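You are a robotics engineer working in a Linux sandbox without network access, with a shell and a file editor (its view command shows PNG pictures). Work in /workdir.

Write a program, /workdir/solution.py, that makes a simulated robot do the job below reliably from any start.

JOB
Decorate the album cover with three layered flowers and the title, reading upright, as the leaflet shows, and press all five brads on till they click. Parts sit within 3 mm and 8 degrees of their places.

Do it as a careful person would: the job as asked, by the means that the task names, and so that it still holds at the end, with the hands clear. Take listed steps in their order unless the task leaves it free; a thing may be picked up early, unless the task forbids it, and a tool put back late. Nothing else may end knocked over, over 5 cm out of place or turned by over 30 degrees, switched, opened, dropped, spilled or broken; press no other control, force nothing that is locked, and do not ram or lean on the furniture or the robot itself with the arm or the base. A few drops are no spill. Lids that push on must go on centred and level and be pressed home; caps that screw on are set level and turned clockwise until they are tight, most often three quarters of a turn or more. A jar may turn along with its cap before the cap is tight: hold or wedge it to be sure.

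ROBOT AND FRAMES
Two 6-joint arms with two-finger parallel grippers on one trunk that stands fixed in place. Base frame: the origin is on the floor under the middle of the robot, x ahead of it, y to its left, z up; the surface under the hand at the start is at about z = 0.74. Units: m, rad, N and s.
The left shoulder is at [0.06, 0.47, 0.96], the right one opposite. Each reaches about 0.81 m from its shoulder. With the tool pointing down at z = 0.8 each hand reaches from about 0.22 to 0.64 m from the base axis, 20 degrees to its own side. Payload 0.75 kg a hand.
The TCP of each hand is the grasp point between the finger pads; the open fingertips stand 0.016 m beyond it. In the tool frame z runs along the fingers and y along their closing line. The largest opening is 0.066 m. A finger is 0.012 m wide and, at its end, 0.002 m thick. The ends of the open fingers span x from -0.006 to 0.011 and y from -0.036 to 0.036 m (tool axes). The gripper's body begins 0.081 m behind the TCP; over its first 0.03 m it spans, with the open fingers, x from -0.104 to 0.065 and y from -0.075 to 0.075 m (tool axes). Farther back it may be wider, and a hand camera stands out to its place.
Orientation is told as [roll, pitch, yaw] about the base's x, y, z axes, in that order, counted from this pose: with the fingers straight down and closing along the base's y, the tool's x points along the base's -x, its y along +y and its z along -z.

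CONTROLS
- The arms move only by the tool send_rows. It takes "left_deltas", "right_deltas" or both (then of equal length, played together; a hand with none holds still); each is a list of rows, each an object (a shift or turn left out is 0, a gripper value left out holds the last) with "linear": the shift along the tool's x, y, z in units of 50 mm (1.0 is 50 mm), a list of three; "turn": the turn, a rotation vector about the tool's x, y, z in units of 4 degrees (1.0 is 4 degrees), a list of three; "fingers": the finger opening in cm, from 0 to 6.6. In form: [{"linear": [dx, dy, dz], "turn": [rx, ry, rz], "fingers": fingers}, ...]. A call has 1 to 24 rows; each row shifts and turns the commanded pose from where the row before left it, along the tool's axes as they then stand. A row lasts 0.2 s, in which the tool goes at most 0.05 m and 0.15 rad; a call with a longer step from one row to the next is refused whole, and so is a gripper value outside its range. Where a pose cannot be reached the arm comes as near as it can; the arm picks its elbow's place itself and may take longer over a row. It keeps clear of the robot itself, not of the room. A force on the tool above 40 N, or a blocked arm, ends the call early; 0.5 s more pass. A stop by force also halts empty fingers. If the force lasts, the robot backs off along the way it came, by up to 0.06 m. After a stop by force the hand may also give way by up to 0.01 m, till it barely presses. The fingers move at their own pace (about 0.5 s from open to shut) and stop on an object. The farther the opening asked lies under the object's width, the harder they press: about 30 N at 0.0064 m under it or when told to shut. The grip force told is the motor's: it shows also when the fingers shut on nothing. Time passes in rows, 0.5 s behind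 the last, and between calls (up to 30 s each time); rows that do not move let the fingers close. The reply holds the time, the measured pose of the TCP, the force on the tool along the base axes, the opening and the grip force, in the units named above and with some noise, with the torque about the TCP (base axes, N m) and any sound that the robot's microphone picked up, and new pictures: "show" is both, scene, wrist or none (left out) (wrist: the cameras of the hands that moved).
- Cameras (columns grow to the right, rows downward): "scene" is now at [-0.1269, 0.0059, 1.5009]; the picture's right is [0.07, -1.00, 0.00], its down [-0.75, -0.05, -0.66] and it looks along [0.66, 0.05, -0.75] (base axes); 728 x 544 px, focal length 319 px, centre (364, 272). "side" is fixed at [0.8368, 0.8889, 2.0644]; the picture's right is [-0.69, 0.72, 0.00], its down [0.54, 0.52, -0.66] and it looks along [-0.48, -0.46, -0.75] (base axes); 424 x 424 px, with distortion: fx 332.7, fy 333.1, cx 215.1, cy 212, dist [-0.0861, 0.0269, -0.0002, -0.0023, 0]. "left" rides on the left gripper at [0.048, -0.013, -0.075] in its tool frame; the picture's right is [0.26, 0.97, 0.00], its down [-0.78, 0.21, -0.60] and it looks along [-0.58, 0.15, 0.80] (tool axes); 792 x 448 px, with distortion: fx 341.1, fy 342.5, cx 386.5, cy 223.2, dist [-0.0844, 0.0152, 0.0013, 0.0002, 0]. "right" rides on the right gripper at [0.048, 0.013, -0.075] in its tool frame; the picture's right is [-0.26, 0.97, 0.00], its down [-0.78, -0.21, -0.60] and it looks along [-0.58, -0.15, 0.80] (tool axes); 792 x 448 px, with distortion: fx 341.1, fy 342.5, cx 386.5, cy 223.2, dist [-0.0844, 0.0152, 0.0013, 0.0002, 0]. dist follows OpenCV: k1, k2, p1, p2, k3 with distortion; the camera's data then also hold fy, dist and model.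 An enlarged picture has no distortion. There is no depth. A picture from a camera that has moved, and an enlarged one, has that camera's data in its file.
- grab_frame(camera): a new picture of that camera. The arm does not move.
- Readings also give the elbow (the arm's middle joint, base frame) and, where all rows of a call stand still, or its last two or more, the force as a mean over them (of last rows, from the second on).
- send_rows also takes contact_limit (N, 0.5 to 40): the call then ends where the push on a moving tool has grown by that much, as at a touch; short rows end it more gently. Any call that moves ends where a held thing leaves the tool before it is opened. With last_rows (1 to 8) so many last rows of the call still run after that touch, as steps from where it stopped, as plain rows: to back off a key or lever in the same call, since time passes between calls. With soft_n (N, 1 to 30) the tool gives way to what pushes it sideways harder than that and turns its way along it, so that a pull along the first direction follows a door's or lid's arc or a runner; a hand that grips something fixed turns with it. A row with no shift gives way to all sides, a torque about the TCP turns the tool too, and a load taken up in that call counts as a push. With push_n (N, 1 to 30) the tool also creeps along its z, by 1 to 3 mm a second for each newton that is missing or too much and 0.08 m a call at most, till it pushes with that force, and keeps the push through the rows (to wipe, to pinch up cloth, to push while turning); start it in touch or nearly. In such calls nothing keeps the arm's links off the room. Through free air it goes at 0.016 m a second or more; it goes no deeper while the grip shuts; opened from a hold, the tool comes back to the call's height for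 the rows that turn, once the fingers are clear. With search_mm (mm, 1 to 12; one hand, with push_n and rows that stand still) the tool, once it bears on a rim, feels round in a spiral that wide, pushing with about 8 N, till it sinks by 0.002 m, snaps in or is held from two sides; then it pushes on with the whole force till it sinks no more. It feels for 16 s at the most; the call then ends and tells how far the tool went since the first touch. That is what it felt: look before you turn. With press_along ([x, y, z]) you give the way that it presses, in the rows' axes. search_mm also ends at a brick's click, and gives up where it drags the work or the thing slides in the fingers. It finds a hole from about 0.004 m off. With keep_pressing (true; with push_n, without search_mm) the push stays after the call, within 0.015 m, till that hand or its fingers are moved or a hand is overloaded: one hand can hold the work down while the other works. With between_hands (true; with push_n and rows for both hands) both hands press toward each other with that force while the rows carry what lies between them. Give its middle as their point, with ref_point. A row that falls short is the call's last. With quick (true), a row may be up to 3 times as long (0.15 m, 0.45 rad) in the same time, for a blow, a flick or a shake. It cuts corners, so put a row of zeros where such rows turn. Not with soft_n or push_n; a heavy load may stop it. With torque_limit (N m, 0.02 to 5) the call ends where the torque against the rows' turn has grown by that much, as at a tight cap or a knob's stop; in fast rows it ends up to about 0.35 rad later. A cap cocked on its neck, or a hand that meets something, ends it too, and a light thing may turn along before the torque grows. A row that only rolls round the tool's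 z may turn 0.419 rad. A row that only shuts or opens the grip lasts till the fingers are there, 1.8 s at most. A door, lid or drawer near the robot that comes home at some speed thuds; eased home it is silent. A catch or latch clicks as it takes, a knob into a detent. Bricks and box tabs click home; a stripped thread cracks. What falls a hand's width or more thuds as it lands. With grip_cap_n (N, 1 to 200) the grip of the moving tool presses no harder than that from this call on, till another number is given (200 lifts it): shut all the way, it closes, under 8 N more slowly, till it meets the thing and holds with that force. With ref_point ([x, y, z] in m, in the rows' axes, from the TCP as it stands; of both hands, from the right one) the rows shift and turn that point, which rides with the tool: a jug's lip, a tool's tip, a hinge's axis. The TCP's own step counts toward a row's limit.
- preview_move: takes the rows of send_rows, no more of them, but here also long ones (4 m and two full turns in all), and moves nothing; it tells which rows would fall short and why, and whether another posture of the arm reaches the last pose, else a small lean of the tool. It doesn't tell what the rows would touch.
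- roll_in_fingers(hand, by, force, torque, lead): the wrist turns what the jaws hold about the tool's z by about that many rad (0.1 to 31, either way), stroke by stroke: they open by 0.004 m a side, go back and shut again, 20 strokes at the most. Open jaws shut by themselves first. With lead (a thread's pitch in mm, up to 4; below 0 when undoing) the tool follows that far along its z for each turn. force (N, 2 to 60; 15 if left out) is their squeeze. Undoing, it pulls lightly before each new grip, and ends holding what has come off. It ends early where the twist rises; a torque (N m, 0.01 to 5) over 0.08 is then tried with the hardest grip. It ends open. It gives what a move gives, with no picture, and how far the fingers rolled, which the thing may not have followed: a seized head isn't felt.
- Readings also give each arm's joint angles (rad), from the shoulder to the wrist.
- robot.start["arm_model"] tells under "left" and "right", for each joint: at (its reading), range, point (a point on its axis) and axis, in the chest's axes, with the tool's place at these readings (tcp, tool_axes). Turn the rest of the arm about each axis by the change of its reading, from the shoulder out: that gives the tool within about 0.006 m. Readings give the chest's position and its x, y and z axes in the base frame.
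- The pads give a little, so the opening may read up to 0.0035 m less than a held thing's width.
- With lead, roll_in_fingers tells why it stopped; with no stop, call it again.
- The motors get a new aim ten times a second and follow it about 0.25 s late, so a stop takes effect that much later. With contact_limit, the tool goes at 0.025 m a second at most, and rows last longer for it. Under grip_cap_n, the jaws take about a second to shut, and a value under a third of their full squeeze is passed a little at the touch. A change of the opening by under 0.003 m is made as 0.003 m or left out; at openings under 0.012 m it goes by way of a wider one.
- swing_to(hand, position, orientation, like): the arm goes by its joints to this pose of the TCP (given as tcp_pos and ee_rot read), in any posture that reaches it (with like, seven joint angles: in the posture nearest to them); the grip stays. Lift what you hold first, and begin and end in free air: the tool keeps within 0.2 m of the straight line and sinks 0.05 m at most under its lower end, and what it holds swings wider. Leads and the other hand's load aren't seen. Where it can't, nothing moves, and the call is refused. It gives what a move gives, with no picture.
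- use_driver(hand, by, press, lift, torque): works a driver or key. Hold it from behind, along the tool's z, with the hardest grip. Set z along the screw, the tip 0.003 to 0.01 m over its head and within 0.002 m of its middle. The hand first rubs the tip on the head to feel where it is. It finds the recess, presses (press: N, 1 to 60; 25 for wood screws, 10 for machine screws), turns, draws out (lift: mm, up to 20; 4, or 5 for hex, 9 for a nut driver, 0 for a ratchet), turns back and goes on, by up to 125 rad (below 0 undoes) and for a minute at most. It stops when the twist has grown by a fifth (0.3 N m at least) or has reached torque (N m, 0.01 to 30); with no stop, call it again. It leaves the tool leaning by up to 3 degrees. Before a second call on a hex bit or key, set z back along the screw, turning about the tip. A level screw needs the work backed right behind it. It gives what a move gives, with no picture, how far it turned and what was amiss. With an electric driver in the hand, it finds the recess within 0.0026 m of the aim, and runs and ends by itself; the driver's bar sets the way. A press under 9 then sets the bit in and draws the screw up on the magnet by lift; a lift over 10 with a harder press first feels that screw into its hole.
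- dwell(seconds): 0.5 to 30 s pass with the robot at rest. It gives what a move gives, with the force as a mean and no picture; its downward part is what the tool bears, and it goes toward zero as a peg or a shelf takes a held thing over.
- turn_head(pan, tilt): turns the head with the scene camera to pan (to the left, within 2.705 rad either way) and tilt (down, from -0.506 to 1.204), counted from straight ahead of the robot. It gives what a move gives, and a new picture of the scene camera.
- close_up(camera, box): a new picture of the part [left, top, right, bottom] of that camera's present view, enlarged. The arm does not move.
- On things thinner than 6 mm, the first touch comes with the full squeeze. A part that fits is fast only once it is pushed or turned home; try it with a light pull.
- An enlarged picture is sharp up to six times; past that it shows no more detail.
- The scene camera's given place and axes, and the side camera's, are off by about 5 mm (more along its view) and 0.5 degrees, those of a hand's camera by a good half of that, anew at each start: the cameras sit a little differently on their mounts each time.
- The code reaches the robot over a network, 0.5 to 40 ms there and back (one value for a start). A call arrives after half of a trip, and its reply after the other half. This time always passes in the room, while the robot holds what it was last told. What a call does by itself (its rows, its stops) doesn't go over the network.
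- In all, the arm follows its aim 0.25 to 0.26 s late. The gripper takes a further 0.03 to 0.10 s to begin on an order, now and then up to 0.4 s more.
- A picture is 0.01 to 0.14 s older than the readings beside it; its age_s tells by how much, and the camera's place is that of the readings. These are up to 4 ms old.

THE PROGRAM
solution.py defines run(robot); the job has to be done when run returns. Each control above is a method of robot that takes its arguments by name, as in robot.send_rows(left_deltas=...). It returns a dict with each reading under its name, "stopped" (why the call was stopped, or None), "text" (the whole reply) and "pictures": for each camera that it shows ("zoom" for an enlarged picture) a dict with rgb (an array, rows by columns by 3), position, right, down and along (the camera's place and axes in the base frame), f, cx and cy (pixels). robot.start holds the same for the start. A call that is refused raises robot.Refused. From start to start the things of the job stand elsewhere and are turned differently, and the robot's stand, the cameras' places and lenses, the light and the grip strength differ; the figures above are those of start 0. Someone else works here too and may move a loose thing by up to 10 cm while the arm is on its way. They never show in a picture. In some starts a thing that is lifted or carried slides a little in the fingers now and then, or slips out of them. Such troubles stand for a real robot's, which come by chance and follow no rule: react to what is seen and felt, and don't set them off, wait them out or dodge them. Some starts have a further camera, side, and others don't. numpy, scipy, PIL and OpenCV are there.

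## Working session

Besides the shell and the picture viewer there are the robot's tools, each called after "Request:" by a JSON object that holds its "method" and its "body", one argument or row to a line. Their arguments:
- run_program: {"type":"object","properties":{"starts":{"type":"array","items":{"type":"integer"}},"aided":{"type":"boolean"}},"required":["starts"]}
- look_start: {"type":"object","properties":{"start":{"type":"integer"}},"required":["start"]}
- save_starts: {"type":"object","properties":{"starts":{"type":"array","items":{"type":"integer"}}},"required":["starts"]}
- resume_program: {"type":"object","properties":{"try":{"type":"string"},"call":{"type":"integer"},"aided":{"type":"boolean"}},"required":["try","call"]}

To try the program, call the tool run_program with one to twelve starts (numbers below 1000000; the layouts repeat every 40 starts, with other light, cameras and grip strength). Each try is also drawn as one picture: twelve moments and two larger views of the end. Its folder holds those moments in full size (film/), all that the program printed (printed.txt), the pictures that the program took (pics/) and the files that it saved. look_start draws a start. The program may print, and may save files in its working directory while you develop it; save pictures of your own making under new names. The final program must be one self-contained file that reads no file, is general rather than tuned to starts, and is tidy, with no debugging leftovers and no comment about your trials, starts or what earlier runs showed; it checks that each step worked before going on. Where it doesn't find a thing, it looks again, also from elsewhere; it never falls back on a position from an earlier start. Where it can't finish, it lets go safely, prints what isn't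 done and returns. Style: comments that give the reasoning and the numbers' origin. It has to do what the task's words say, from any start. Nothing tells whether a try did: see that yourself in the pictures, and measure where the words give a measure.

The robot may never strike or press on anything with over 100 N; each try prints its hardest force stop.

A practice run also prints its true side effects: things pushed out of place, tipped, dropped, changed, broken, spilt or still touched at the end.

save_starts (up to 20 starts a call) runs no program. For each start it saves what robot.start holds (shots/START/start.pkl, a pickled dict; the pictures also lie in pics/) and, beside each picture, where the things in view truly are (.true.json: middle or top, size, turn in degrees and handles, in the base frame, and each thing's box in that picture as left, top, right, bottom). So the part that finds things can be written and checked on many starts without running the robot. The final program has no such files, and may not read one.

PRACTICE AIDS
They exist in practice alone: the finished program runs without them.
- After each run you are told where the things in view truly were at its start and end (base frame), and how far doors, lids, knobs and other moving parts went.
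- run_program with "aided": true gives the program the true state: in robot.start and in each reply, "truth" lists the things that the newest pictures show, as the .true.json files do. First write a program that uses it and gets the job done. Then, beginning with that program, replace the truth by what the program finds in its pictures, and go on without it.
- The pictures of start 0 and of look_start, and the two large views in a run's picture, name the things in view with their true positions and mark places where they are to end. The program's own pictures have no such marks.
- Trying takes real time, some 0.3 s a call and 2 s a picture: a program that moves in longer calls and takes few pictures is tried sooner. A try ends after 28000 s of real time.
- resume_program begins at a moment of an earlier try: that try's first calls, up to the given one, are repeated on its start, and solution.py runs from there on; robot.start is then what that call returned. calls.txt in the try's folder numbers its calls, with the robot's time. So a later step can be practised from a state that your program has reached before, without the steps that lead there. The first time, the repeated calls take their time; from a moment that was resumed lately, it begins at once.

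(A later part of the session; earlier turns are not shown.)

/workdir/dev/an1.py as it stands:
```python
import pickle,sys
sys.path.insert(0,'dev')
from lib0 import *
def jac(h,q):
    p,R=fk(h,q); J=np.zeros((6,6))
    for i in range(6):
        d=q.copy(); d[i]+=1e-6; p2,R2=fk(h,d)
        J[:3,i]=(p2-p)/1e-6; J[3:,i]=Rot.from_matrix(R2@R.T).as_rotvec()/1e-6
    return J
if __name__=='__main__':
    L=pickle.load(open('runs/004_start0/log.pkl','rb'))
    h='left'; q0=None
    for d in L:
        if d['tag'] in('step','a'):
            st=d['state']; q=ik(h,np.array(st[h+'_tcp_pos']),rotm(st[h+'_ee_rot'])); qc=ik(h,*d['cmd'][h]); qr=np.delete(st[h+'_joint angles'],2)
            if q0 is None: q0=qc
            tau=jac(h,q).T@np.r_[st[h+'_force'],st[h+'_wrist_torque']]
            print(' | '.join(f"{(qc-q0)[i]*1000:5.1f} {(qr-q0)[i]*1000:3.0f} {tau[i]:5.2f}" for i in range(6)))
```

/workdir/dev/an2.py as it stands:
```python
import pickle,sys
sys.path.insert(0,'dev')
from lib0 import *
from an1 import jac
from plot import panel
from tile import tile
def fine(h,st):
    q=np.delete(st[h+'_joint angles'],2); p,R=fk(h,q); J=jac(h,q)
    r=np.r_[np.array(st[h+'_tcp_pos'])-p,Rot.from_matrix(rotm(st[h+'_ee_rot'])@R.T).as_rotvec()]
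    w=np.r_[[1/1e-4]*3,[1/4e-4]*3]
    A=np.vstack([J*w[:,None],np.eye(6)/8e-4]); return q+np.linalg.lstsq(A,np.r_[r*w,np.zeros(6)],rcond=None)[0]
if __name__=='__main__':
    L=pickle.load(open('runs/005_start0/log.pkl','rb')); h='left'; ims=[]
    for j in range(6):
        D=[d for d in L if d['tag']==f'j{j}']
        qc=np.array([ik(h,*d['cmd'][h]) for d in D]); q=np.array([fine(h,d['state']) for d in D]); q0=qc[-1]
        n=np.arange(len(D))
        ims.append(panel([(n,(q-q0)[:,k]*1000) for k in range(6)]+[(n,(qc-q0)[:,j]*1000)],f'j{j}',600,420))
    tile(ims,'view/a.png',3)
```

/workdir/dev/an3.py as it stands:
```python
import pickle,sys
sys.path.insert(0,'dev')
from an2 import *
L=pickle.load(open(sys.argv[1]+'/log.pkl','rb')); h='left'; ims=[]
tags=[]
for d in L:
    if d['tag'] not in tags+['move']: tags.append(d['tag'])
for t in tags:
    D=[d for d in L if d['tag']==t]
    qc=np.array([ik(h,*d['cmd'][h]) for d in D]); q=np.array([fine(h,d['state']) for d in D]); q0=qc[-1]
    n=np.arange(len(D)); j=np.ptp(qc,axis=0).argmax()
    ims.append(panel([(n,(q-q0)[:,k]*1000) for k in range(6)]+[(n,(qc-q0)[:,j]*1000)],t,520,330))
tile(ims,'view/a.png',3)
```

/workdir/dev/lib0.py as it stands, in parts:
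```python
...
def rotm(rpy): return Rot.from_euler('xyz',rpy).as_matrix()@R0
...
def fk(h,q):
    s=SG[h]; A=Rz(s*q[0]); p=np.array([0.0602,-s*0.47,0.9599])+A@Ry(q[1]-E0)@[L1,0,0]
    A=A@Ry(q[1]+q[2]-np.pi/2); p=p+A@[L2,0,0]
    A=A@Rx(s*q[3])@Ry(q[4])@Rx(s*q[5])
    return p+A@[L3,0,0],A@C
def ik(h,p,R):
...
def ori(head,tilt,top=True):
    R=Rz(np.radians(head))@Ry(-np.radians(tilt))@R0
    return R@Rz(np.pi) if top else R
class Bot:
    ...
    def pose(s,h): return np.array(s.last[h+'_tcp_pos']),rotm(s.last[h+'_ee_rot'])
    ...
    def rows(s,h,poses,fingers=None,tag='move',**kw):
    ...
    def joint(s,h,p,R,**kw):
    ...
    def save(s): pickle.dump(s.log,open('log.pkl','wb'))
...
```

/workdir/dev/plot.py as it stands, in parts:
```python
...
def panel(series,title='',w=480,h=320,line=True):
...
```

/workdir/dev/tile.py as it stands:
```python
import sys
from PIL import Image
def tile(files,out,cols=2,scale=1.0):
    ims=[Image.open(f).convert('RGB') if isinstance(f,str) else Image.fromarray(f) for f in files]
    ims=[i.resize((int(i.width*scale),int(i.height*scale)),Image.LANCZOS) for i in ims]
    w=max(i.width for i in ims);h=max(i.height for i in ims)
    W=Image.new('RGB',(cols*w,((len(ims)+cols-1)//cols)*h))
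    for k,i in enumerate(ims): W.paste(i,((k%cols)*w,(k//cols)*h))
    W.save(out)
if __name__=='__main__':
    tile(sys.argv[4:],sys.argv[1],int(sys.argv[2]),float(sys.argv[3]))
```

Request:
{"method": "run_program", "body": {
  "starts": [0],
  "aided": true
}}

```text
start 0: the program ran to its end; ended at 213 s after 230 calls; force stops 0; side effects: none; picture: runs/006_start0/film.png
truly, at the start (base frame, m): large paper rosette middle [0.545, 0.295, 0.772], turned -90.0 degrees; large paper rosette middle [0.365, 0.295, 0.772], turned -90.0 degrees; large paper rosette middle [0.455, 0.295, 0.772], turned -90.0 degrees; medium paper rosette middle [0.365, 0.205, 0.772], turned -90.0 degrees; medium paper rosette middle [0.455, 0.205, 0.772], turned -90.0 degrees; medium paper rosette middle [0.545, 0.205, 0.772], turned -90.0 degrees; small paper rosette middle [0.455, -0.22, 0.772], turned -90.0 degrees; small paper rosette middle [0.545, -0.22, 0.772], turned -90.0 degrees; small paper rosette middle [0.365, -0.22, 0.772], turned -90.0 degrees; title plate middle [0.35, 0.03, 0.77], turned -90.0 degrees; copper brad middle [0.448, -0.151, 0.763], turned 9.0 degrees; copper brad middle [0.649, -0.185, 0.745], turned 51.0 degrees; copper brad middle [0.323, -0.156, 0.763], turned -159.0 degrees; copper brad middle [0.392, -0.179, 0.763], turned 116.0 degrees; copper brad middle [0.577, -0.156, 0.763], turned -54.0 degrees; cover project board middle [0.465, 0.03, 0.757], turned -90.0 degrees
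truly, at the end (base frame, m): large paper rosette middle [0.545, 0.295, 0.772], turned -90.0 degrees; large paper rosette middle [0.365, 0.295, 0.772], turned -90.0 degrees; large paper rosette middle [0.455, 0.295, 0.772], turned -90.0 degrees; medium paper rosette middle [0.365, 0.205, 0.772], turned -90.0 degrees; medium paper rosette middle [0.455, 0.205, 0.772], turned -90.0 degrees; medium paper rosette middle [0.545, 0.205, 0.772], turned -90.0 degrees; small paper rosette middle [0.455, -0.22, 0.772], turned -90.0 degrees; small paper rosette middle [0.545, -0.22, 0.772], turned -90.0 degrees; small paper rosette middle [0.365, -0.22, 0.772], turned -90.0 degrees; title plate middle [0.35, 0.03, 0.77], turned -90.0 degrees; copper brad middle [0.448, -0.151, 0.763], turned 9.0 degrees; copper brad middle [0.323, -0.156, 0.763], turned -159.0 degrees; copper brad middle [0.392, -0.179, 0.763], turned 116.0 degrees; fern album cover middle [0.505, 0.03, 0.769], turned -90.0 degrees; cover project board middle [0.465, 0.03, 0.757], turned -90.0 degrees; flower cover leaflet middle [0.775, 0.06, 0.873], turned -84.0 degrees
left goal q [ 0.33 -0.4   2.35 -0.07  1.02 -2.78]
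right goal q [ 0.33 -0.4   2.35 -0.07  1.02 -2.78]
left goal q [ 0.74  0.76  1.14 -0.3   0.74 -2.58]
every row is in reach
left hand would fall short: row 2, 3, 4, 5, 6 (row 2: the arm is stretched; short by 0.024 m and 0.0 rad; no clear posture reaches the last pose from here)
plain 71.88227415084839 80.5
quick 89.86310458183289 101.5
contact 108.0813319683075 122.4
soft 126.05738711357117 143.2
hold 160.0157709121704 192.1
177.43609166145325 212.9
```

```bash
cd /workdir; python3 dev/an3.py $(ls -d runs/* | tail -1)
```

```text
(no output)
```

View /workdir/view/a.png

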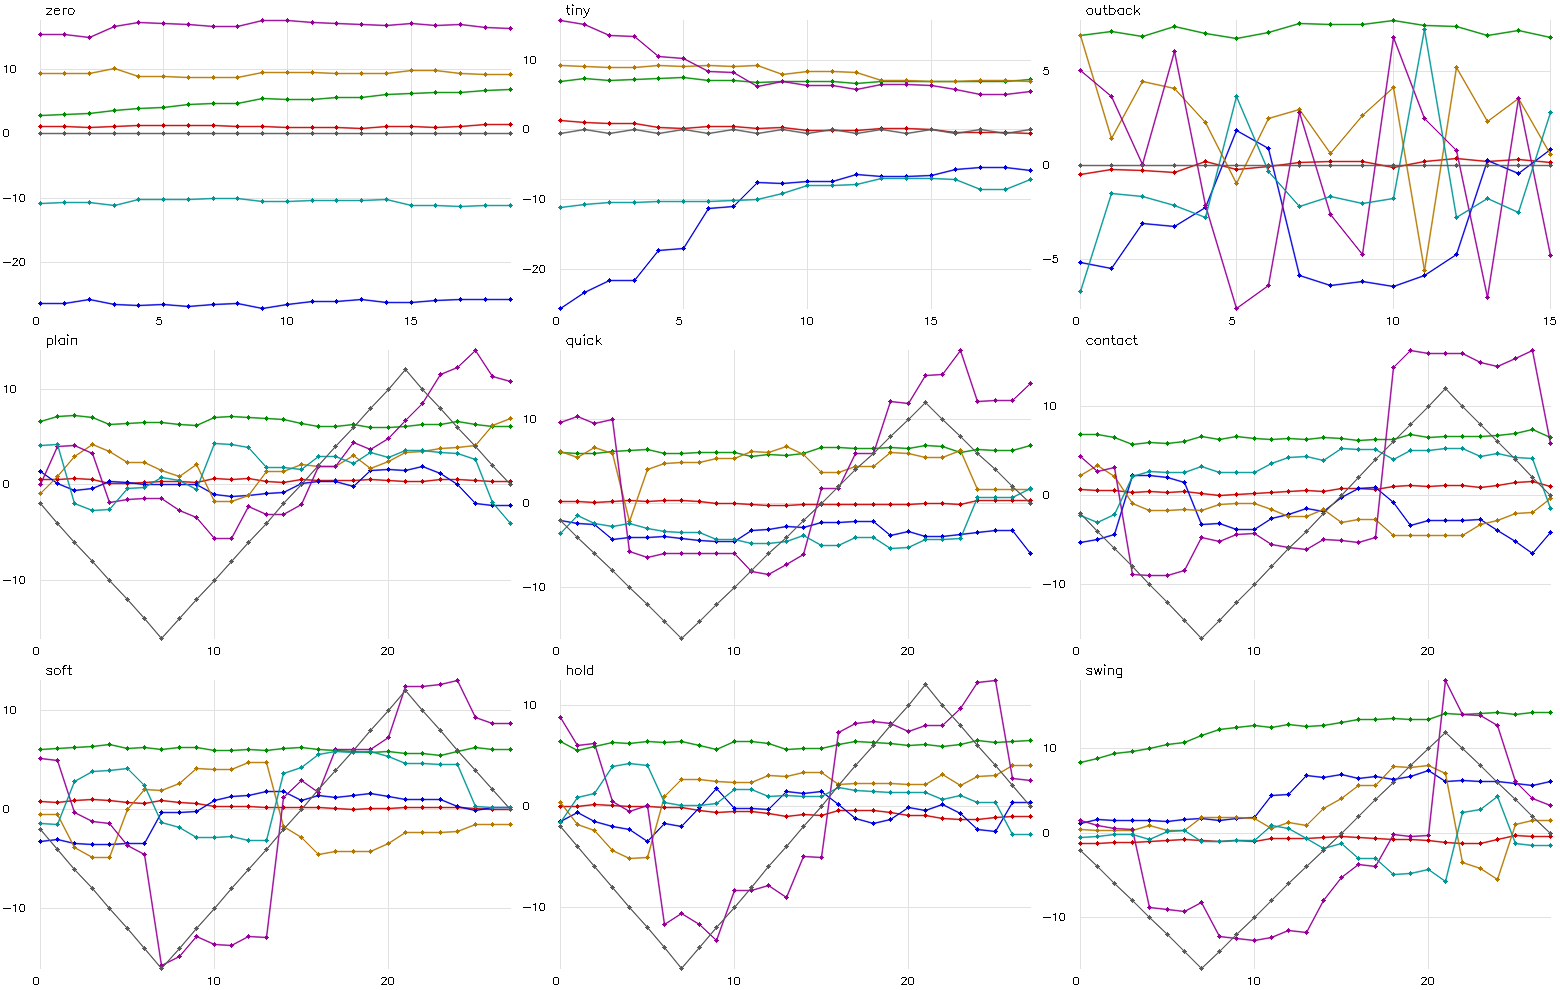

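```bash
cd /workdir; cat > dev/ortho.py <<'E'
import pickle,sys,cv2
sys.path.insert(0,'dev')
from lib0 import *
def project(pic,P):
    d=P-pic['position']; M=np.array([pic['right'],pic['down'],pic['along']])
    c=d@M.T
    return np.stack([pic['cx']+pic['f']*c[...,0]/c[...,2]-0.5,pic['cy']+pic['f']*c[...,1]/c[...,2]-0.5],-1)
if __name__=='__main__':
    L=pickle.load(open('runs/004_start0/log.pkl','rb'))
    pics=[d['pictures']['zoom'] for d in L if d['tag']=='map']
    res=0.0004
    xs=0.465+0.2-np.arange(1000)*res; ys=0.03+0.38-np.arange(1900)*res
    P=np.stack([*np.meshgrid(xs,ys,indexing='ij'),np.full((1000,1900),0.758)],-1)
    out=np.zeros((1000,1900,3),np.uint8)
    for p in pics:
        print(p['f'],p['cx'],p['cy'],p['position'],p['along'])
        uv=project(p,P).astype(np.float32); im=cv2.remap(p['rgb'],uv[...,0],uv[...,1],cv2.INTER_CUBIC)
        m=(uv[...,0]>1)&(uv[...,0]<726)&(uv[...,1]>1)&(uv[...,1]<542)
        out[m]=im[m]
    Image.fromarray(out).save('view/a.png')
E
python3 dev/ortho.py
```

```text
1929.1 817.3 102.8 [-0.1269  0.0058  1.5009] [ 0.6559  0.0477 -0.7534]
1929.1 756.9 320.4 [-0.1269  0.0058  1.5009] [ 0.6559  0.0477 -0.7534]
1929.1 333.8 72.5 [-0.1269  0.0059  1.5009] [ 0.6559  0.0477 -0.7534]
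1929.1 315.6 296.2 [-0.1269  0.0058  1.5009] [ 0.6559  0.0477 -0.7534]
1929.1 -161.9 42.3 [-0.1269  0.0058  1.5009] [ 0.6559  0.0477 -0.7534]
1929.1 -131.6 272.0 [-0.1269  0.0059  1.5009] [ 0.6559  0.0477 -0.7534]
```

View /workdir/view/a.png

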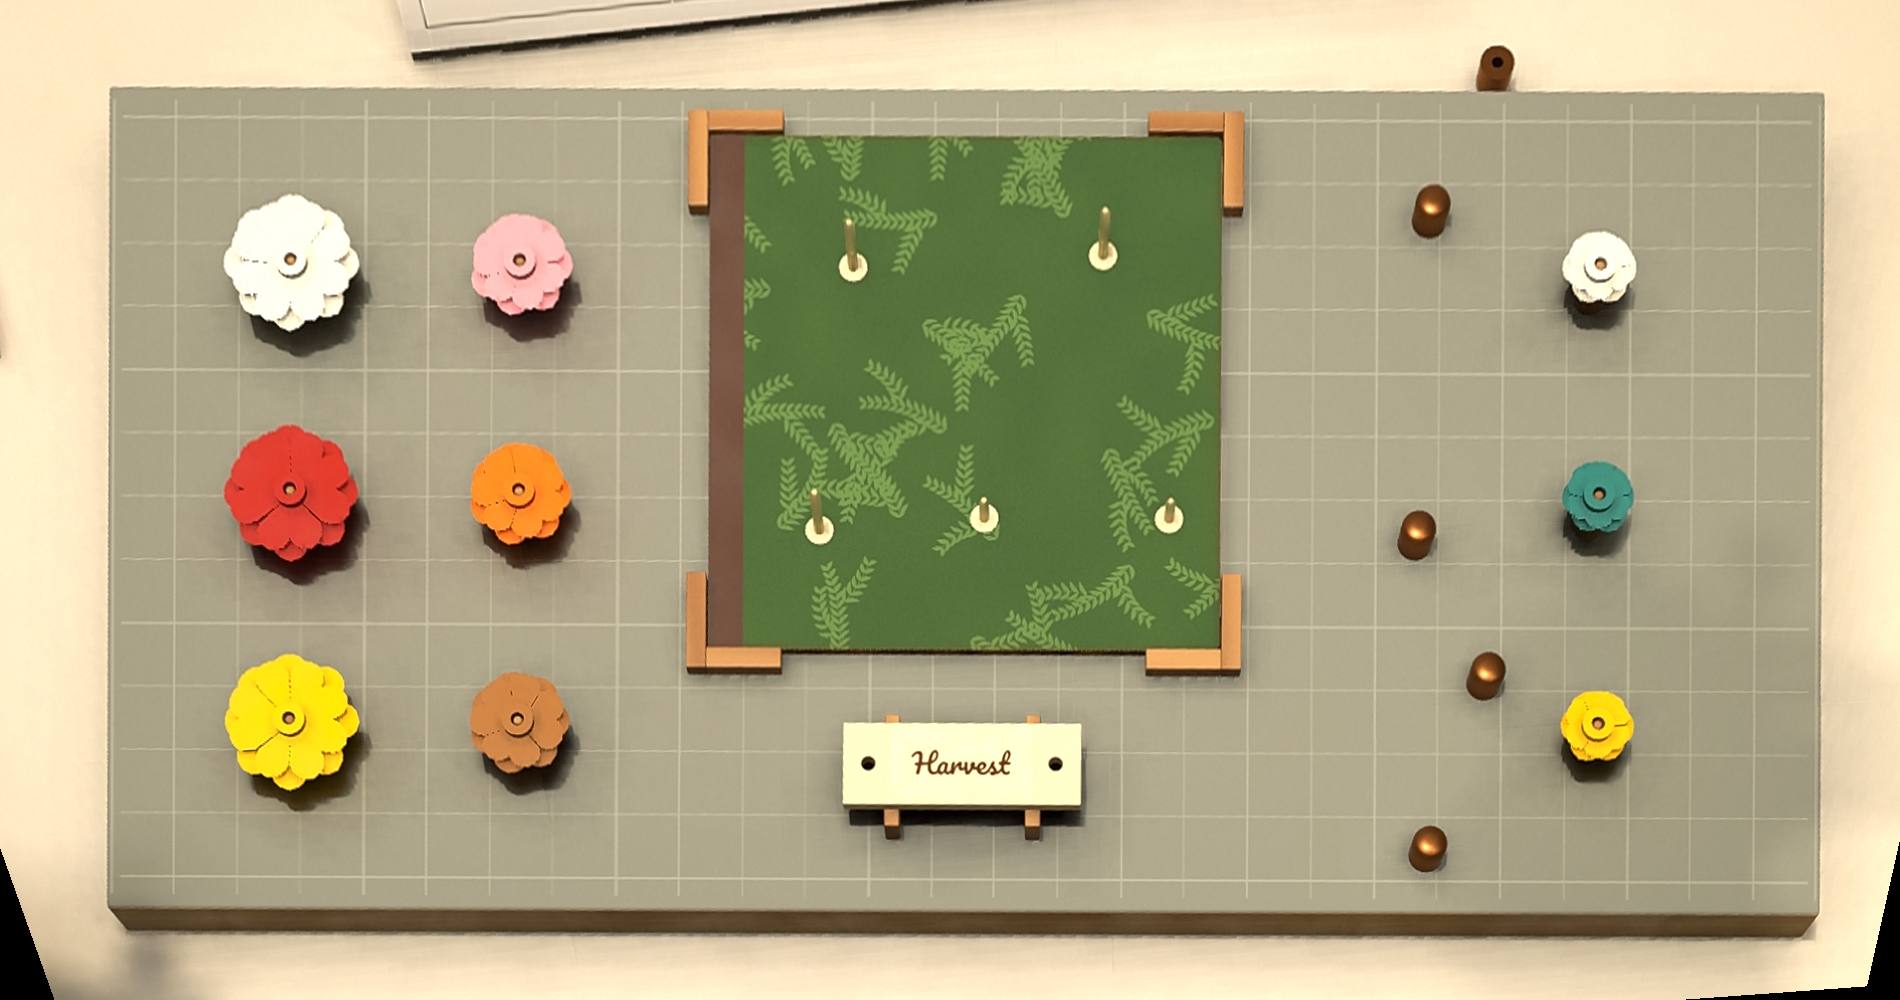

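```bash
cd /workdir; cat > dev/vis0.py <<'E'
import cv2
def frame(R,p):
    T=np.eye(4); T[:3,:3]=R; T[:3,3]=p; return T
def apply(T,P): return np.asarray(P)@T[:3,:3].T+T[:3,3]
inv=np.linalg.inv
def told_pose(pic):
    return frame(Rot.from_matrix(np.array([pic['right'],pic['down'],pic['along']]).T).as_matrix(),pic['position'])
class View:
    def __init__(s,pic,pose):
        s.rgb=pic['rgb']; s.pose=pose
        s.f=np.array([pic['f'],pic.get('fy',pic['f'])]); s.c=np.array([pic['cx'],pic['cy']])-0.5
        s.dist=np.array(pic.get('dist',np.zeros(5)),float)
    def project(s,P):
        c=apply(inv(s.pose),P); z=np.maximum(c[...,2],1e-4); x,y=c[...,0]/z,c[...,1]/z
        k1,k2,p1,p2,k3=s.dist; r=np.minimum(x*x+y*y,4); g=1+r*(k1+r*(k2+r*k3))
        return np.stack([x*g+2*p1*x*y+p2*(r+2*x*x),y*g+p1*(r+2*y*y)+2*p2*x*y],-1)*s.f+s.c
    def ray(s,uv):
        K=np.array([[s.f[0],0,s.c[0]],[0,s.f[1],s.c[1]],[0,0,1]])
        n=cv2.undistortPointsIter(np.array(uv,float).reshape(-1,1,2),K,s.dist,None,None,(1,30,0)).reshape(-1,2)
        return np.c_[n,np.ones(len(n))]@s.pose[:3,:3].T
    def onplane(s,uv,z):
        d=s.ray(uv); o=s.pose[:3,3]; return o+d*((z-o[2])/d[:,2:3])
    def inside(s,P,m=0):
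        uv=s.project(P); h,w=s.rgb.shape[:2]
        return (uv[...,0]>m)&(uv[...,0]<w-1-m)&(uv[...,1]>m)&(uv[...,1]<h-1-m)
    def sample(s,P,img=None):
        uv=s.project(P).astype(np.float32)
        return cv2.remap(s.rgb if img is None else img,uv[...,0],uv[...,1],cv2.INTER_LINEAR,borderMode=cv2.BORDER_REPLICATE)
def lattice(c,n,res):
    k=-np.arange(-n,n+1)*res
    return np.stack([*np.meshgrid(k,k,indexing='ij'),np.zeros((2*n+1,2*n+1))],-1)+c
RES=0.0004; HALF=18
def relief(im):
    g=np.log(im.astype(np.float32)@np.float32([.4,.5,.1])+8)
    return np.clip(cv2.GaussianBlur(g,(0,0),0.7)-cv2.GaussianBlur(g,(0,0),3),-0.12,0.12)
def peak(m):
    i,j=np.unravel_index(m.argmax(),m.shape)
    if not(0<i<m.shape[0]-1 and 0<j<m.shape[1]-1): return None,0
    sub=lambda a,b,c:0.5*(a-c)/(a-2*b+c-1e-9)
    return np.array([i+sub(*m[i-1:i+2,j]),j+sub(*m[i,j-1:j+2])])-(np.array(m.shape)-1)/2,m[i,j]
PITCH=0.0254; COVER=np.array([0.04,0,0.003])
def grid_marks(x0=0.0,y0=0.0):
    k=np.exp(-0.5*(np.arange(-HALF,HALF+1)/1.2)**2); t=np.maximum(k[:,None],k[None]).astype(np.float32)
    t=t-cv2.GaussianBlur(t,(0,0),3)
    P=[np.array([x0+i*PITCH,y0+j*PITCH,0]) for i in range(-7,8) for j in range(-14,15)]
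    return [(p,t) for p in P if abs(p[0])<0.157 and abs(p[1])<0.335 and np.abs(p-COVER)[:2].max()>0.113]
def matches(v,marks,reach,thr=0.5):
    out=[]; n=HALF+int(reach/RES)+1
    ok=v.inside(np.array([m[0] for m in marks]),8)
    for (p,t),o in zip(marks,ok):
        if not o: continue
        d,sc=peak(cv2.matchTemplate(relief(v.sample(lattice(p,n,RES))),t,cv2.TM_CCOEFF_NORMED))
        if sc>thr: out.append(np.r_[p,apply(inv(v.pose),p-np.r_[d*RES,0]),sc])
    return np.array(out).reshape(-1,7)
def nudge(T,x): return frame(Rot.from_rotvec(x[3:]).as_matrix()@T[:3,:3],T[:3,3]+x[:3])
def resid(T,M):
    d=M[:,3:6]@T[:3,:3].T; o=T[:3,3]
    return (o+d*((M[:,2]-o[2])/d[:,2])[:,None]-M[:,:3])[:,:2]
def fit_pose(T,M,scale):
    for sc in np.geomspace(scale,0.0002,10):
        r=resid(T,M); w=1/(1+(r**2).sum(1)/sc**2)
        J=np.stack([(resid(nudge(T,e*1e-6),M)-r)/1e-6 for e in np.eye(6)],-1)
        A=np.vstack([(J*w[:,None,None]).reshape(-1,6)/sc,np.diag([1/.02]*3+[1/.1]*3)])
        T=nudge(T,np.linalg.lstsq(A,np.r_[-(r*w[:,None]).ravel()/sc,np.zeros(6)],rcond=None)[0])
    return T,np.linalg.norm(resid(T,M),axis=1)
def register(views,marks,reaches=(0.01,0.002)):
    for reach in reaches:
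        M=np.vstack([matches(v,marks,reach) for v in views])
        if len(M)<5: return None,M
        T,r=fit_pose(views[0].pose,M,reach)
        for v in views: v.pose=T
    return r,M
def cover_marks(views):
    out=[]
    for x in np.arange(-0.094,0.095,0.0094):
        for y in np.arange(-0.094,0.095,0.0094):
            p=COVER+[x,y,0]
            v=max(views,key=lambda v:-np.abs((v.project(p)-[364,272])/[364,272]).max())
            t=relief(v.sample(lattice(p,HALF+8,RES)))[8:-8,8:-8]
            rgb=v.sample(lattice(p,HALF,RES)).astype(float)
            gy,gx=np.gradient(t); e=np.linalg.eigvalsh(np.cov(gx.ravel(),gy.ravel()))[0]**.5
            if e>0.01 and (rgb[...,1]>rgb[...,0]*1.08).mean()>0.995: out.append((p,t))
    return out
E
cat > dev/an4.py <<'E'
exec(open('dev/lib0.py').read()); exec(open('dev/vis0.py').read())
L=pickle.load(open('runs/004_start0/log.pkl','rb'))
pics=[d['pictures']['zoom'] for d in L if d['tag']=='map']
B=frame(np.eye(3),[0.465,0.0235,0.758])
V=[View(p,inv(B)@told_pose(p)) for p in pics]
r,M=register(V,grid_marks(0,-0.0126),(0.01,0.002,0.002)); print(len(r),np.median(r)*1000,(r<3e-4).mean(),V[0].pose[:3,3])
# board edges and cover edges
def edge(p,d,n):
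    out=[]
    for t in n:
        c=np.array(p,float)+t*np.array([d[1],d[0],0]); v=max(V,key=lambda v:-np.abs((v.project(c)-[364,272])/[364,272]).max())
        s=np.linspace(-.003,.003,61); P=c+s[None,:,None]*np.array([*d,0])+np.linspace(-.004,.004,21)[:,None,None]*np.array([d[1],d[0],0])
        g=np.linalg.norm(np.gradient(v.sample(P,v.rgb.astype(np.float32)).mean(0),axis=0),axis=1); w=np.maximum(g-g.max()*.5,0)
        out.append((w@s)/w.sum())
    return (np.array(out)*1000).round(2)
print('far',edge([.165,0,0],(1,0),[-.3,-.15,0,.15,.3]),'near',edge([-.165,0,0],(1,0),[-.3,-.15,0,.15,.3]))
print('left',edge([0,.345,0],(0,1),[-.14,0,.14]),'right',edge([0,-.345,0],(0,1),[-.14,0,.14]))
print('cover far',edge([.1425,0,.003],(1,0),[-.06,0.03]),'near',edge([-.0625,0,.003],(1,0),[-.06,0.03]),'l',edge([0.04,.1025,.003],(0,1),[-.05,0,.05]),'r',edge([0.04,-.1025,.003],(0,1),[-.05,0,.05]))
pickle.dump((V[0].pose,cover_marks(V)),open('dev/map0.pkl','wb'))
cm=cover_marks(V); print(len(cm))
E
python3 dev/an4.py
```

```text
422 0.1868476903843634 0.8507109004739336 [-0.59340044 -0.02222111  0.74750845]
far [-0.87 -0.88 -0.93 -0.9  -0.9 ] near [-0.76 -0.77 -0.74 -0.61 -0.77]
left [-0.59 -0.58 -0.5 ] right [0.89 0.71 0.63]
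cover far [0. 0.] near [-1.87 -2.09] l [0.09 0.06 0.06] r [0.15 0.14 0.08]
184
```

```bash
cd /workdir; cat >> dev/vis0.py <<'E'
def build_map(pics,B):
    V=[View(p,inv(B)@told_pose(p)) for p in pics]
    marks=grid_marks(0.0008,-0.0127)
    r,M=register(V,marks,(0.01,0.002))
    e=resid(V[0].pose,M)[r<0.001]; M=M[r<0.001]
    def line(p,a):
        k=np.abs(M[:,a]-p[a])<0.002
        return np.median(e[k,a]) if k.any() else 0
    marks=[(p+[line(p,0),line(p,1),0],t) for p,t in marks]
    return V,marks+cover_marks(V)
E
sed -i 's/PITCH=0.0254;/PITCH=0.02542;/' dev/vis0.py
cat > dev/an4.py <<'E'
exec(open('dev/lib0.py').read()); exec(open('dev/vis0.py').read())
import sys; sys.path.insert(0,'dev')
from an2 import fine,panel,tile,jac
L=pickle.load(open('runs/004_start0/log.pkl','rb'))
pics=[d['pictures']['zoom'] for d in L if d['tag']=='map']
V,marks=build_map(pics,frame(np.eye(3),[0.465,0.0235,0.758]))
print(np.diff(sorted({round(m[0][0]*1000,2) for m in marks if m[0][2]==0})),np.diff(sorted({round(m[0][1]*1000,2) for m in marks if m[0][2]==0})))
r,M=register(V,marks,(0.002,)); print(len(r),np.median(r[M[:,2]==0])*1000)
pickle.dump(marks,open('dev/map0.pkl','wb'))
B=frame(np.eye(3),[0.465,0.03,0.758]); h='left'
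L=pickle.load(open('runs/005_start0/log.pkl','rb')); corr=np.eye(4); out=[]; first=True
for d in L:
    if h in d['pictures']:
        pic=d['pictures'][h]; T0=inv(B)@told_pose(pic); v=View(pic,corr@T0); t=time.time()
        r,M=register([v],[m for m in marks if m[0][2]>0 or not first],(0.03,0.004,0.002) if first else (0.003,0.002))
        corr=v.pose@inv(T0)
        if first or len(out)%20==0: print(len(r),(r<3e-4).sum(),np.median(r)*1000,(v.pose[:3,3]-T0[:3,3])*1000,np.degrees(Rot.from_matrix(corr[:3,:3]).as_rotvec()),time.time()-t)
        first=False
        st=d['state']; Tt=frame(rotm(st[h+'_ee_rot']),st[h+'_tcp_pos']); 
        if not out: X=inv(told_pose(pic))@Tt
        Tv=B@v.pose@X
        out.append((d['tag'],fine(h,st),ik(h,Tv[:3,3],Tv[:3,:3]),Tv[:3,3]-Tt[:3,3]))
q=np.array([o[1] for o in out]); qv=np.array([o[2] for o in out]); n=np.arange(len(q)); dp=np.array([o[3] for o in out])
print((qv-q).mean(0),dp.mean(0))
tile([panel([(n,(q-q[0])[:,k]*1000),(n,(qv-qv[0])[:,k]*1000)],f'j{k} red read, green seen',520,300) for k in range(6)]+[panel([(n,(dp-dp[0])[:,k]*1000) for k in range(3)],'tcp seen-read',520,300)],'view/a.png',3)
E
python3 dev/an4.py
```

```text
[25.67 25.4  25.49 25.25 25.65 25.45 25.46 25.25 25.65 25.09 25.44 25.22] [25.63 24.99 25.56 25.58 25.63 25.05 25.55 25.59 25.66 24.99 25.56 25.67 24.9  25.27 25.83 25.08 25.63 25.24 25.7  25.22 25.61 25.21 25.64 25.29 25.6 ]
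874 0.04632263568854193
118 118 0.0465803377904755 [-5.33426246  4.06822011  5.97972581] [-3.21522382 -0.54817327  0.21375246] 1.0693743228912354
166 163 0.05094868102282044 [-5.62886508  4.23158234  6.05019123] [-3.24814403 -0.55082123  0.24076161] 0.49802708625793457
158 155 0.05460442126500312 [-5.63586667  4.24146484  6.2203984 ] [-3.26493079 -0.54993102  0.27750705] 0.4860036373138428
159 156 0.050584029769695386 [-5.44737075  4.19641458  6.16608645] [-3.24786108 -0.54228514  0.24557045] 0.5063512325286865
161 155 0.05159415445117426 [-5.22633532  4.2076723   6.06869419] [-3.25842801 -0.54971038  0.23107749] 0.4067378044128418
[-0.00395116 -0.04163607  0.06766005  0.02118826 -0.07198288  0.01425934] [-0.00436173 -0.00082185  0.00678316]
```

View /workdir/view/a.png

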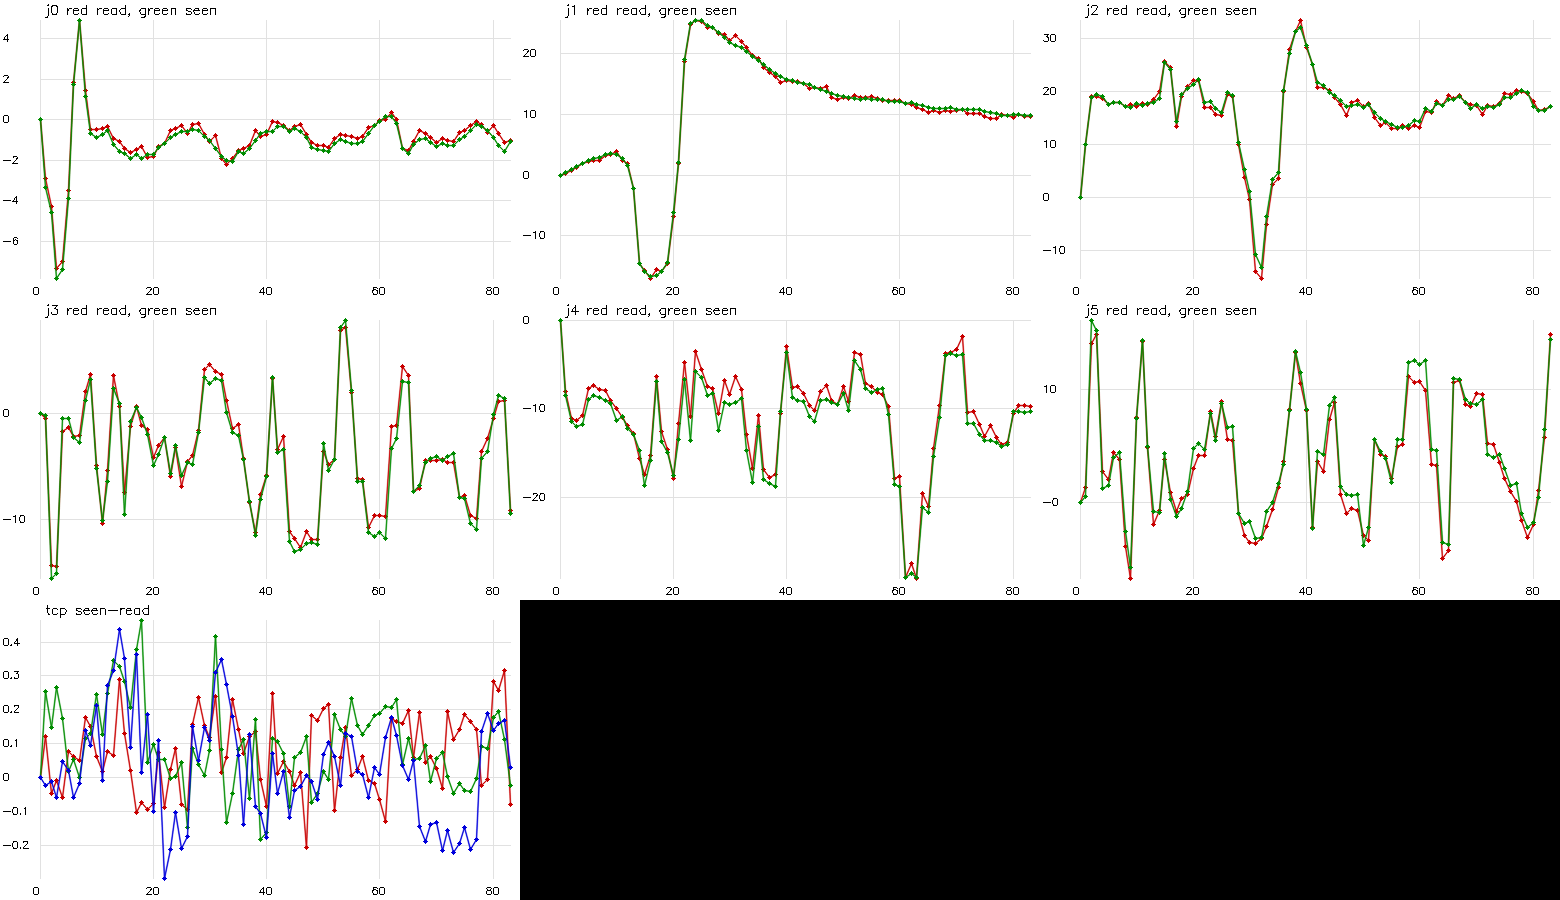

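```bash
cd /workdir; cat dev/lib0.py > solution.py; cat >> solution.py <<'E'
def run(robot):
    b=Bot(robot); t0=time.time()
    B=np.array([0.465,0.03,0])
    b.joint('left',[0.3,0.4,0.95],ori(0,10))
    b.joint('right',[0.3,-0.4,0.95],ori(0,10))
    h='left'
    b.joint(h,B+[0.07,0.05,0.87],ori(-20,32))
    b.line(h,B+[0.07,0.05,0.86],hold=3)
    q0=ik(h,*b.cmd[h]); rng=np.random.default_rng(0)
    amp=np.array([8,35,25,16,20,16])*1e-3
    for tag in ('direct','rebase1','rebase5'):
        for k in range(70):
            qm=ik(h,*b.pose(h)); d=rng.uniform(0,1,6)*amp*np.sign(q0-qm+rng.normal(size=6)*0.01)
            if k%10==9: d*=0
            n={'direct':[1],'rebase1':[0,1],'rebase5':np.linspace(0,1,6)}[tag]
            b.rows(h,[fk(h,qm+d*u) for u in n],tag=tag)
    b.save()
E
cat > dev/an5.py <<'E'
import pickle,sys
sys.path.insert(0,'dev')
from an2 import *
L=pickle.load(open(sys.argv[1]+'/log.pkl','rb')); h='left'; ims=[]
tags=[]
for d in L:
    if d['tag'] not in tags+['move']: tags.append(d['tag'])
S={}
for t in tags:
    D=[(a,d) for a,d in zip(L,L[1:]) if d['tag']==t]
    e=np.array([ik(h,*d['cmd'][h])-fine(h,a['state']) for a,d in D]); m=np.array([fine(h,d['state'])-fine(h,a['state']) for a,d in D]); S[t]=e*1000,m*1000
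print(tags,[d['time_s'] for d in L[:20]])
tile([panel([(S[t][0][:,j],S[t][1][:,j]) for t in tags],f'j{j}',560,420,False) for j in range(6)],'view/a.png',3)
E
```

```text
(no output)
```

Request:
{"method": "run_program", "body": {
  "starts": [0],
  "aided": true
}}

```text
start 0: the program ran to its end; ended at 257 s after 214 calls; force stops 0; side effects: none; picture: runs/007_start0/film.png
truly, at the start (base frame, m): large paper rosette middle [0.545, 0.295, 0.772], turned -90.0 degrees; large paper rosette middle [0.365, 0.295, 0.772], turned -90.0 degrees; large paper rosette middle [0.455, 0.295, 0.772], turned -90.0 degrees; medium paper rosette middle [0.365, 0.205, 0.772], turned -90.0 degrees; medium paper rosette middle [0.455, 0.205, 0.772], turned -90.0 degrees; medium paper rosette middle [0.545, 0.205, 0.772], turned -90.0 degrees; small paper rosette middle [0.455, -0.22, 0.772], turned -90.0 degrees; small paper rosette middle [0.545, -0.22, 0.772], turned -90.0 degrees; small paper rosette middle [0.365, -0.22, 0.772], turned -90.0 degrees; title plate middle [0.35, 0.03, 0.77], turned -90.0 degrees; copper brad middle [0.448, -0.151, 0.763], turned 9.0 degrees; copper brad middle [0.649, -0.185, 0.745], turned 51.0 degrees; copper brad middle [0.323, -0.156, 0.763], turned -159.0 degrees; copper brad middle [0.392, -0.179, 0.763], turned 116.0 degrees; copper brad middle [0.577, -0.156, 0.763], turned -54.0 degrees; cover project board middle [0.465, 0.03, 0.757], turned -90.0 degrees
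truly, at the end (base frame, m): large paper rosette middle [0.545, 0.295, 0.772], turned -90.0 degrees; large paper rosette middle [0.365, 0.295, 0.772], turned -90.0 degrees; large paper rosette middle [0.455, 0.295, 0.772], turned -90.0 degrees; medium paper rosette middle [0.365, 0.205, 0.772], turned -90.0 degrees; medium paper rosette middle [0.455, 0.205, 0.772], turned -90.0 degrees; medium paper rosette middle [0.545, 0.205, 0.772], turned -90.0 degrees; small paper rosette middle [0.455, -0.22, 0.772], turned -90.0 degrees; small paper rosette middle [0.545, -0.22, 0.772], turned -90.0 degrees; small paper rosette middle [0.365, -0.22, 0.772], turned -90.0 degrees; title plate middle [0.35, 0.03, 0.77], turned -90.0 degrees; copper brad middle [0.448, -0.151, 0.763], turned 9.0 degrees; copper brad middle [0.323, -0.156, 0.763], turned -159.0 degrees; copper brad middle [0.392, -0.179, 0.763], turned 116.0 degrees; fern album cover middle [0.505, 0.03, 0.769], turned -90.0 degrees; cover project board middle [0.465, 0.03, 0.757], turned -90.0 degrees; flower cover leaflet middle [0.775, 0.06, 0.873], turned -84.0 degrees
left goal q [ 0.33 -0.4   2.35 -0.07  1.02 -2.78]
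right goal q [ 0.33 -0.4   2.35 -0.07  1.02 -2.78]
left goal q [ 0.76  0.69  1.26 -0.33  0.69 -2.53]
```

```bash
cd /workdir; python3 dev/an5.py $(ls -d runs/* | tail -1)
```

```text
['direct', 'rebase1', 'rebase5'] [5.0, 10.0, 12.5, 13.9, 14.7, 15.5, 16.2, 16.9, 17.7, 18.4, 19.2, 19.9, 20.7, 21.4, 22.2, 22.9, 23.6, 24.4, 25.1, 26.0]
```

View /workdir/view/a.png

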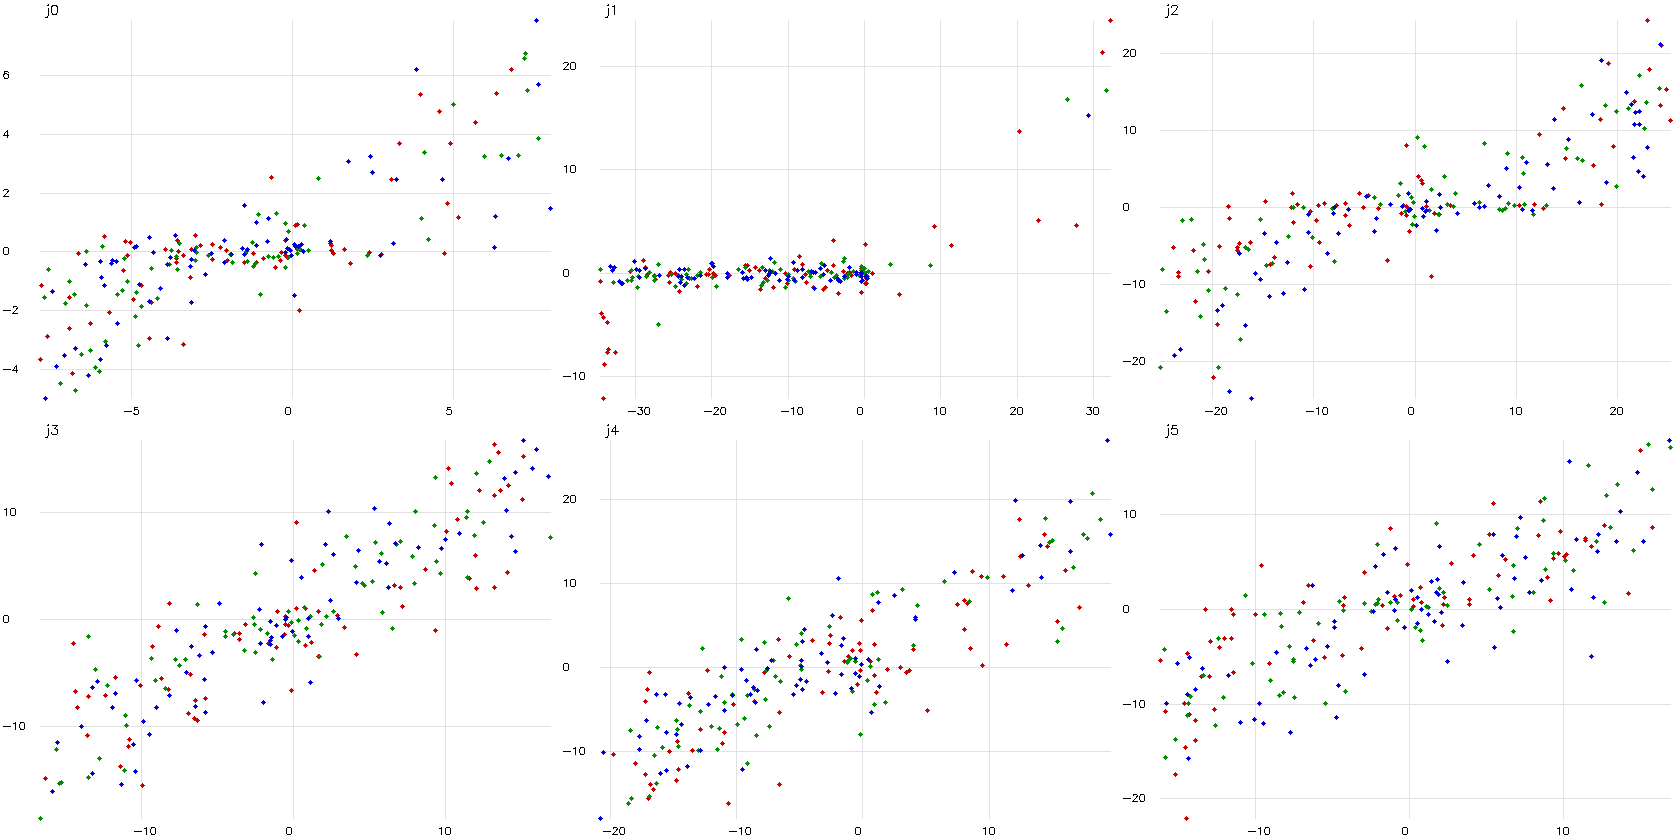

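```bash
cd /workdir; cat > dev/an6.py <<'E'
import pickle,sys
sys.path.insert(0,'dev')
from an2 import *
L=pickle.load(open('runs/007_start0/log.pkl','rb'))[3:]; h='left'
c=np.array([ik(h,*d['cmd'][h]) for d in L])*1000; q=np.array([fine(h,d['state']) for d in L])*1000
r=(q-c)[2:]; e=(c[2:]-q[1:-1]); rp=(q-c)[1:-1]; 
X=np.c_[e,rp,np.ones(len(e))]
co,*_=np.linalg.lstsq(X,r,rcond=None); res=r-X@co
print(co.T.round(2)); print(r.std(0).round(1),res.std(0).round(1)); print(np.corrcoef(res.T).round(2))
F=np.array([d['state'][h+'_force']+d['state'][h+'_wrist_torque'] for d in L])[2:]
tau=np.array([jac(h,qq/1000).T@f for qq,f in zip(q[2:],F)])
print('F vs r'); co,*_=np.linalg.lstsq(np.c_[r,np.ones(len(r))],tau,rcond=None); print(co.T.round(3)); print(tau.std(0).round(2),(tau-np.c_[r,np.ones(len(r))]@co).std(0).round(2))
J=jac(h,q.mean(0)/1000); print((J).round(2)); x=res@J.T; print(x.std(0).round(2)); print(np.corrcoef(x.T).round(2))
print(L[5]['text'])
E
python3 dev/an6.py
```

```text
[[-0.56 -0.01  0.    0.02 -0.01 -0.01  0.04 -0.   -0.   -0.    0.02  0.01  0.46]
 [ 0.02 -0.85 -0.02 -0.   -0.02  0.03  0.21  0.   -0.03 -0.05 -0.06 -0.1   2.03]
 [-0.03  0.01 -0.48  0.03 -0.    0.01  0.07 -0.01  0.12  0.06  0.05  0.24 -0.03]
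 [-0.01 -0.02  0.02 -0.22 -0.    0.04 -0.16 -0.   -0.04 -0.   -0.01 -0.03  0.33]
 [ 0.04 -0.07 -0.    0.01 -0.29 -0.01  0.19 -0.01 -0.09  0.01 -0.08 -0.19  1.67]
 [ 0.1   0.01 -0.01  0.04 -0.   -0.33  0.21  0.03  0.02 -0.06  0.04  0.05  0.03]]
[ 2.6 12.   8.6  4.   5.2  5.2] [1.3 2.7 4.3 3.4 3.9 4. ]
[[ 1.    0.11  0.02 -0.4   0.17  0.43]
 [ 0.11  1.   -0.13  0.03  0.11 -0.  ]
 [ 0.02 -0.13  1.   -0.31 -0.69  0.34]
 [-0.4   0.03 -0.31  1.    0.3  -0.79]
 [ 0.17  0.11 -0.69  0.3   1.   -0.28]
 [ 0.43 -0.    0.34 -0.79 -0.28  1.  ]]
F vs r
[[ 0.041  0.002 -0.016 -0.001 -0.007 -0.005  0.022]
 [-0.008  0.036  0.07   0.009  0.038 -0.018 -0.305]
 [-0.025 -0.007  0.11   0.015  0.083 -0.025 -0.2  ]
 [ 0.006  0.     0.007  0.007  0.005  0.002 -0.015]
 [-0.019 -0.016  0.058  0.007  0.052 -0.012 -0.045]
 [-0.    -0.     0.     0.005 -0.     0.004 -0.   ]]
[0.38 0.84 1.15 0.09 0.63 0.03] [0.34 0.45 0.81 0.07 0.43 0.03]
[[-0.39 -0.08 -0.21 -0.09 -0.09  0.  ]
 [-0.47  0.08  0.21 -0.07  0.16  0.  ]
 [ 0.   -0.61 -0.37 -0.04 -0.08  0.  ]
 [ 0.    0.69  0.69 -0.66  0.75 -0.48]
 [ 0.    0.72  0.72  0.63  0.58  0.17]
 [-1.   -0.   -0.    0.41  0.31  0.86]]
[0.86 0.77 2.01 3.12 3.27 2.22]
[[ 1.   -0.33  0.69 -0.59 -0.69  0.08]
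 [-0.33  1.   -0.56  0.54  0.49  0.22]
 [ 0.69 -0.56  1.   -0.68 -0.75  0.01]
 [-0.59  0.54 -0.68  1.    0.63 -0.1 ]
 [-0.69  0.49 -0.75  0.63  1.    0.1 ]
 [ 0.08  0.22  0.01 -0.1   0.1   1.  ]]
time_s: 17.7
left_tcp_pos: [0.5257, 0.0766, 0.8413]
left_ee_rot: [0.0, 0.532, 2.794]
left_force: [5.8, -5.0, -1.7]
left_wrist_torque: [0.04, 0.06, 0.03]
left_width: 0.0661
left_gripper_force: 0.0
left_joint angles: [0.77, 0.735, 0.0, 1.281, -0.346, 0.661, -2.498]
left_elbow: [0.2359, 0.2991, 1.1431]
right_tcp_pos: [0.2991, -0.3962, 0.9481]
right_ee_rot: [-0.009, 0.162, 3.136]
right_force: [2.9, 1.1, 0.5]
right_wrist_torque: [0.05, 0.09, -0.04]
right_width: 0.0661
right_gripper_force: 0.1
right_joint angles: [0.335, -0.386, 0.0, 2.351, -0.052, 1.021, -2.779]
right_elbow: [0.005, -0.4889, 1.26]
left joints allow a turn about the tool's z of: [0.524, -5.585]
chest position: [0.0002, -0.0, 0.9599]
chest axes: [[1.0, 0.0, 0.0], [0.0, 1.0, 0.0], [0.0, 0.0, 1.0]]
head pan, tilt: [0.073, 0.853]
```

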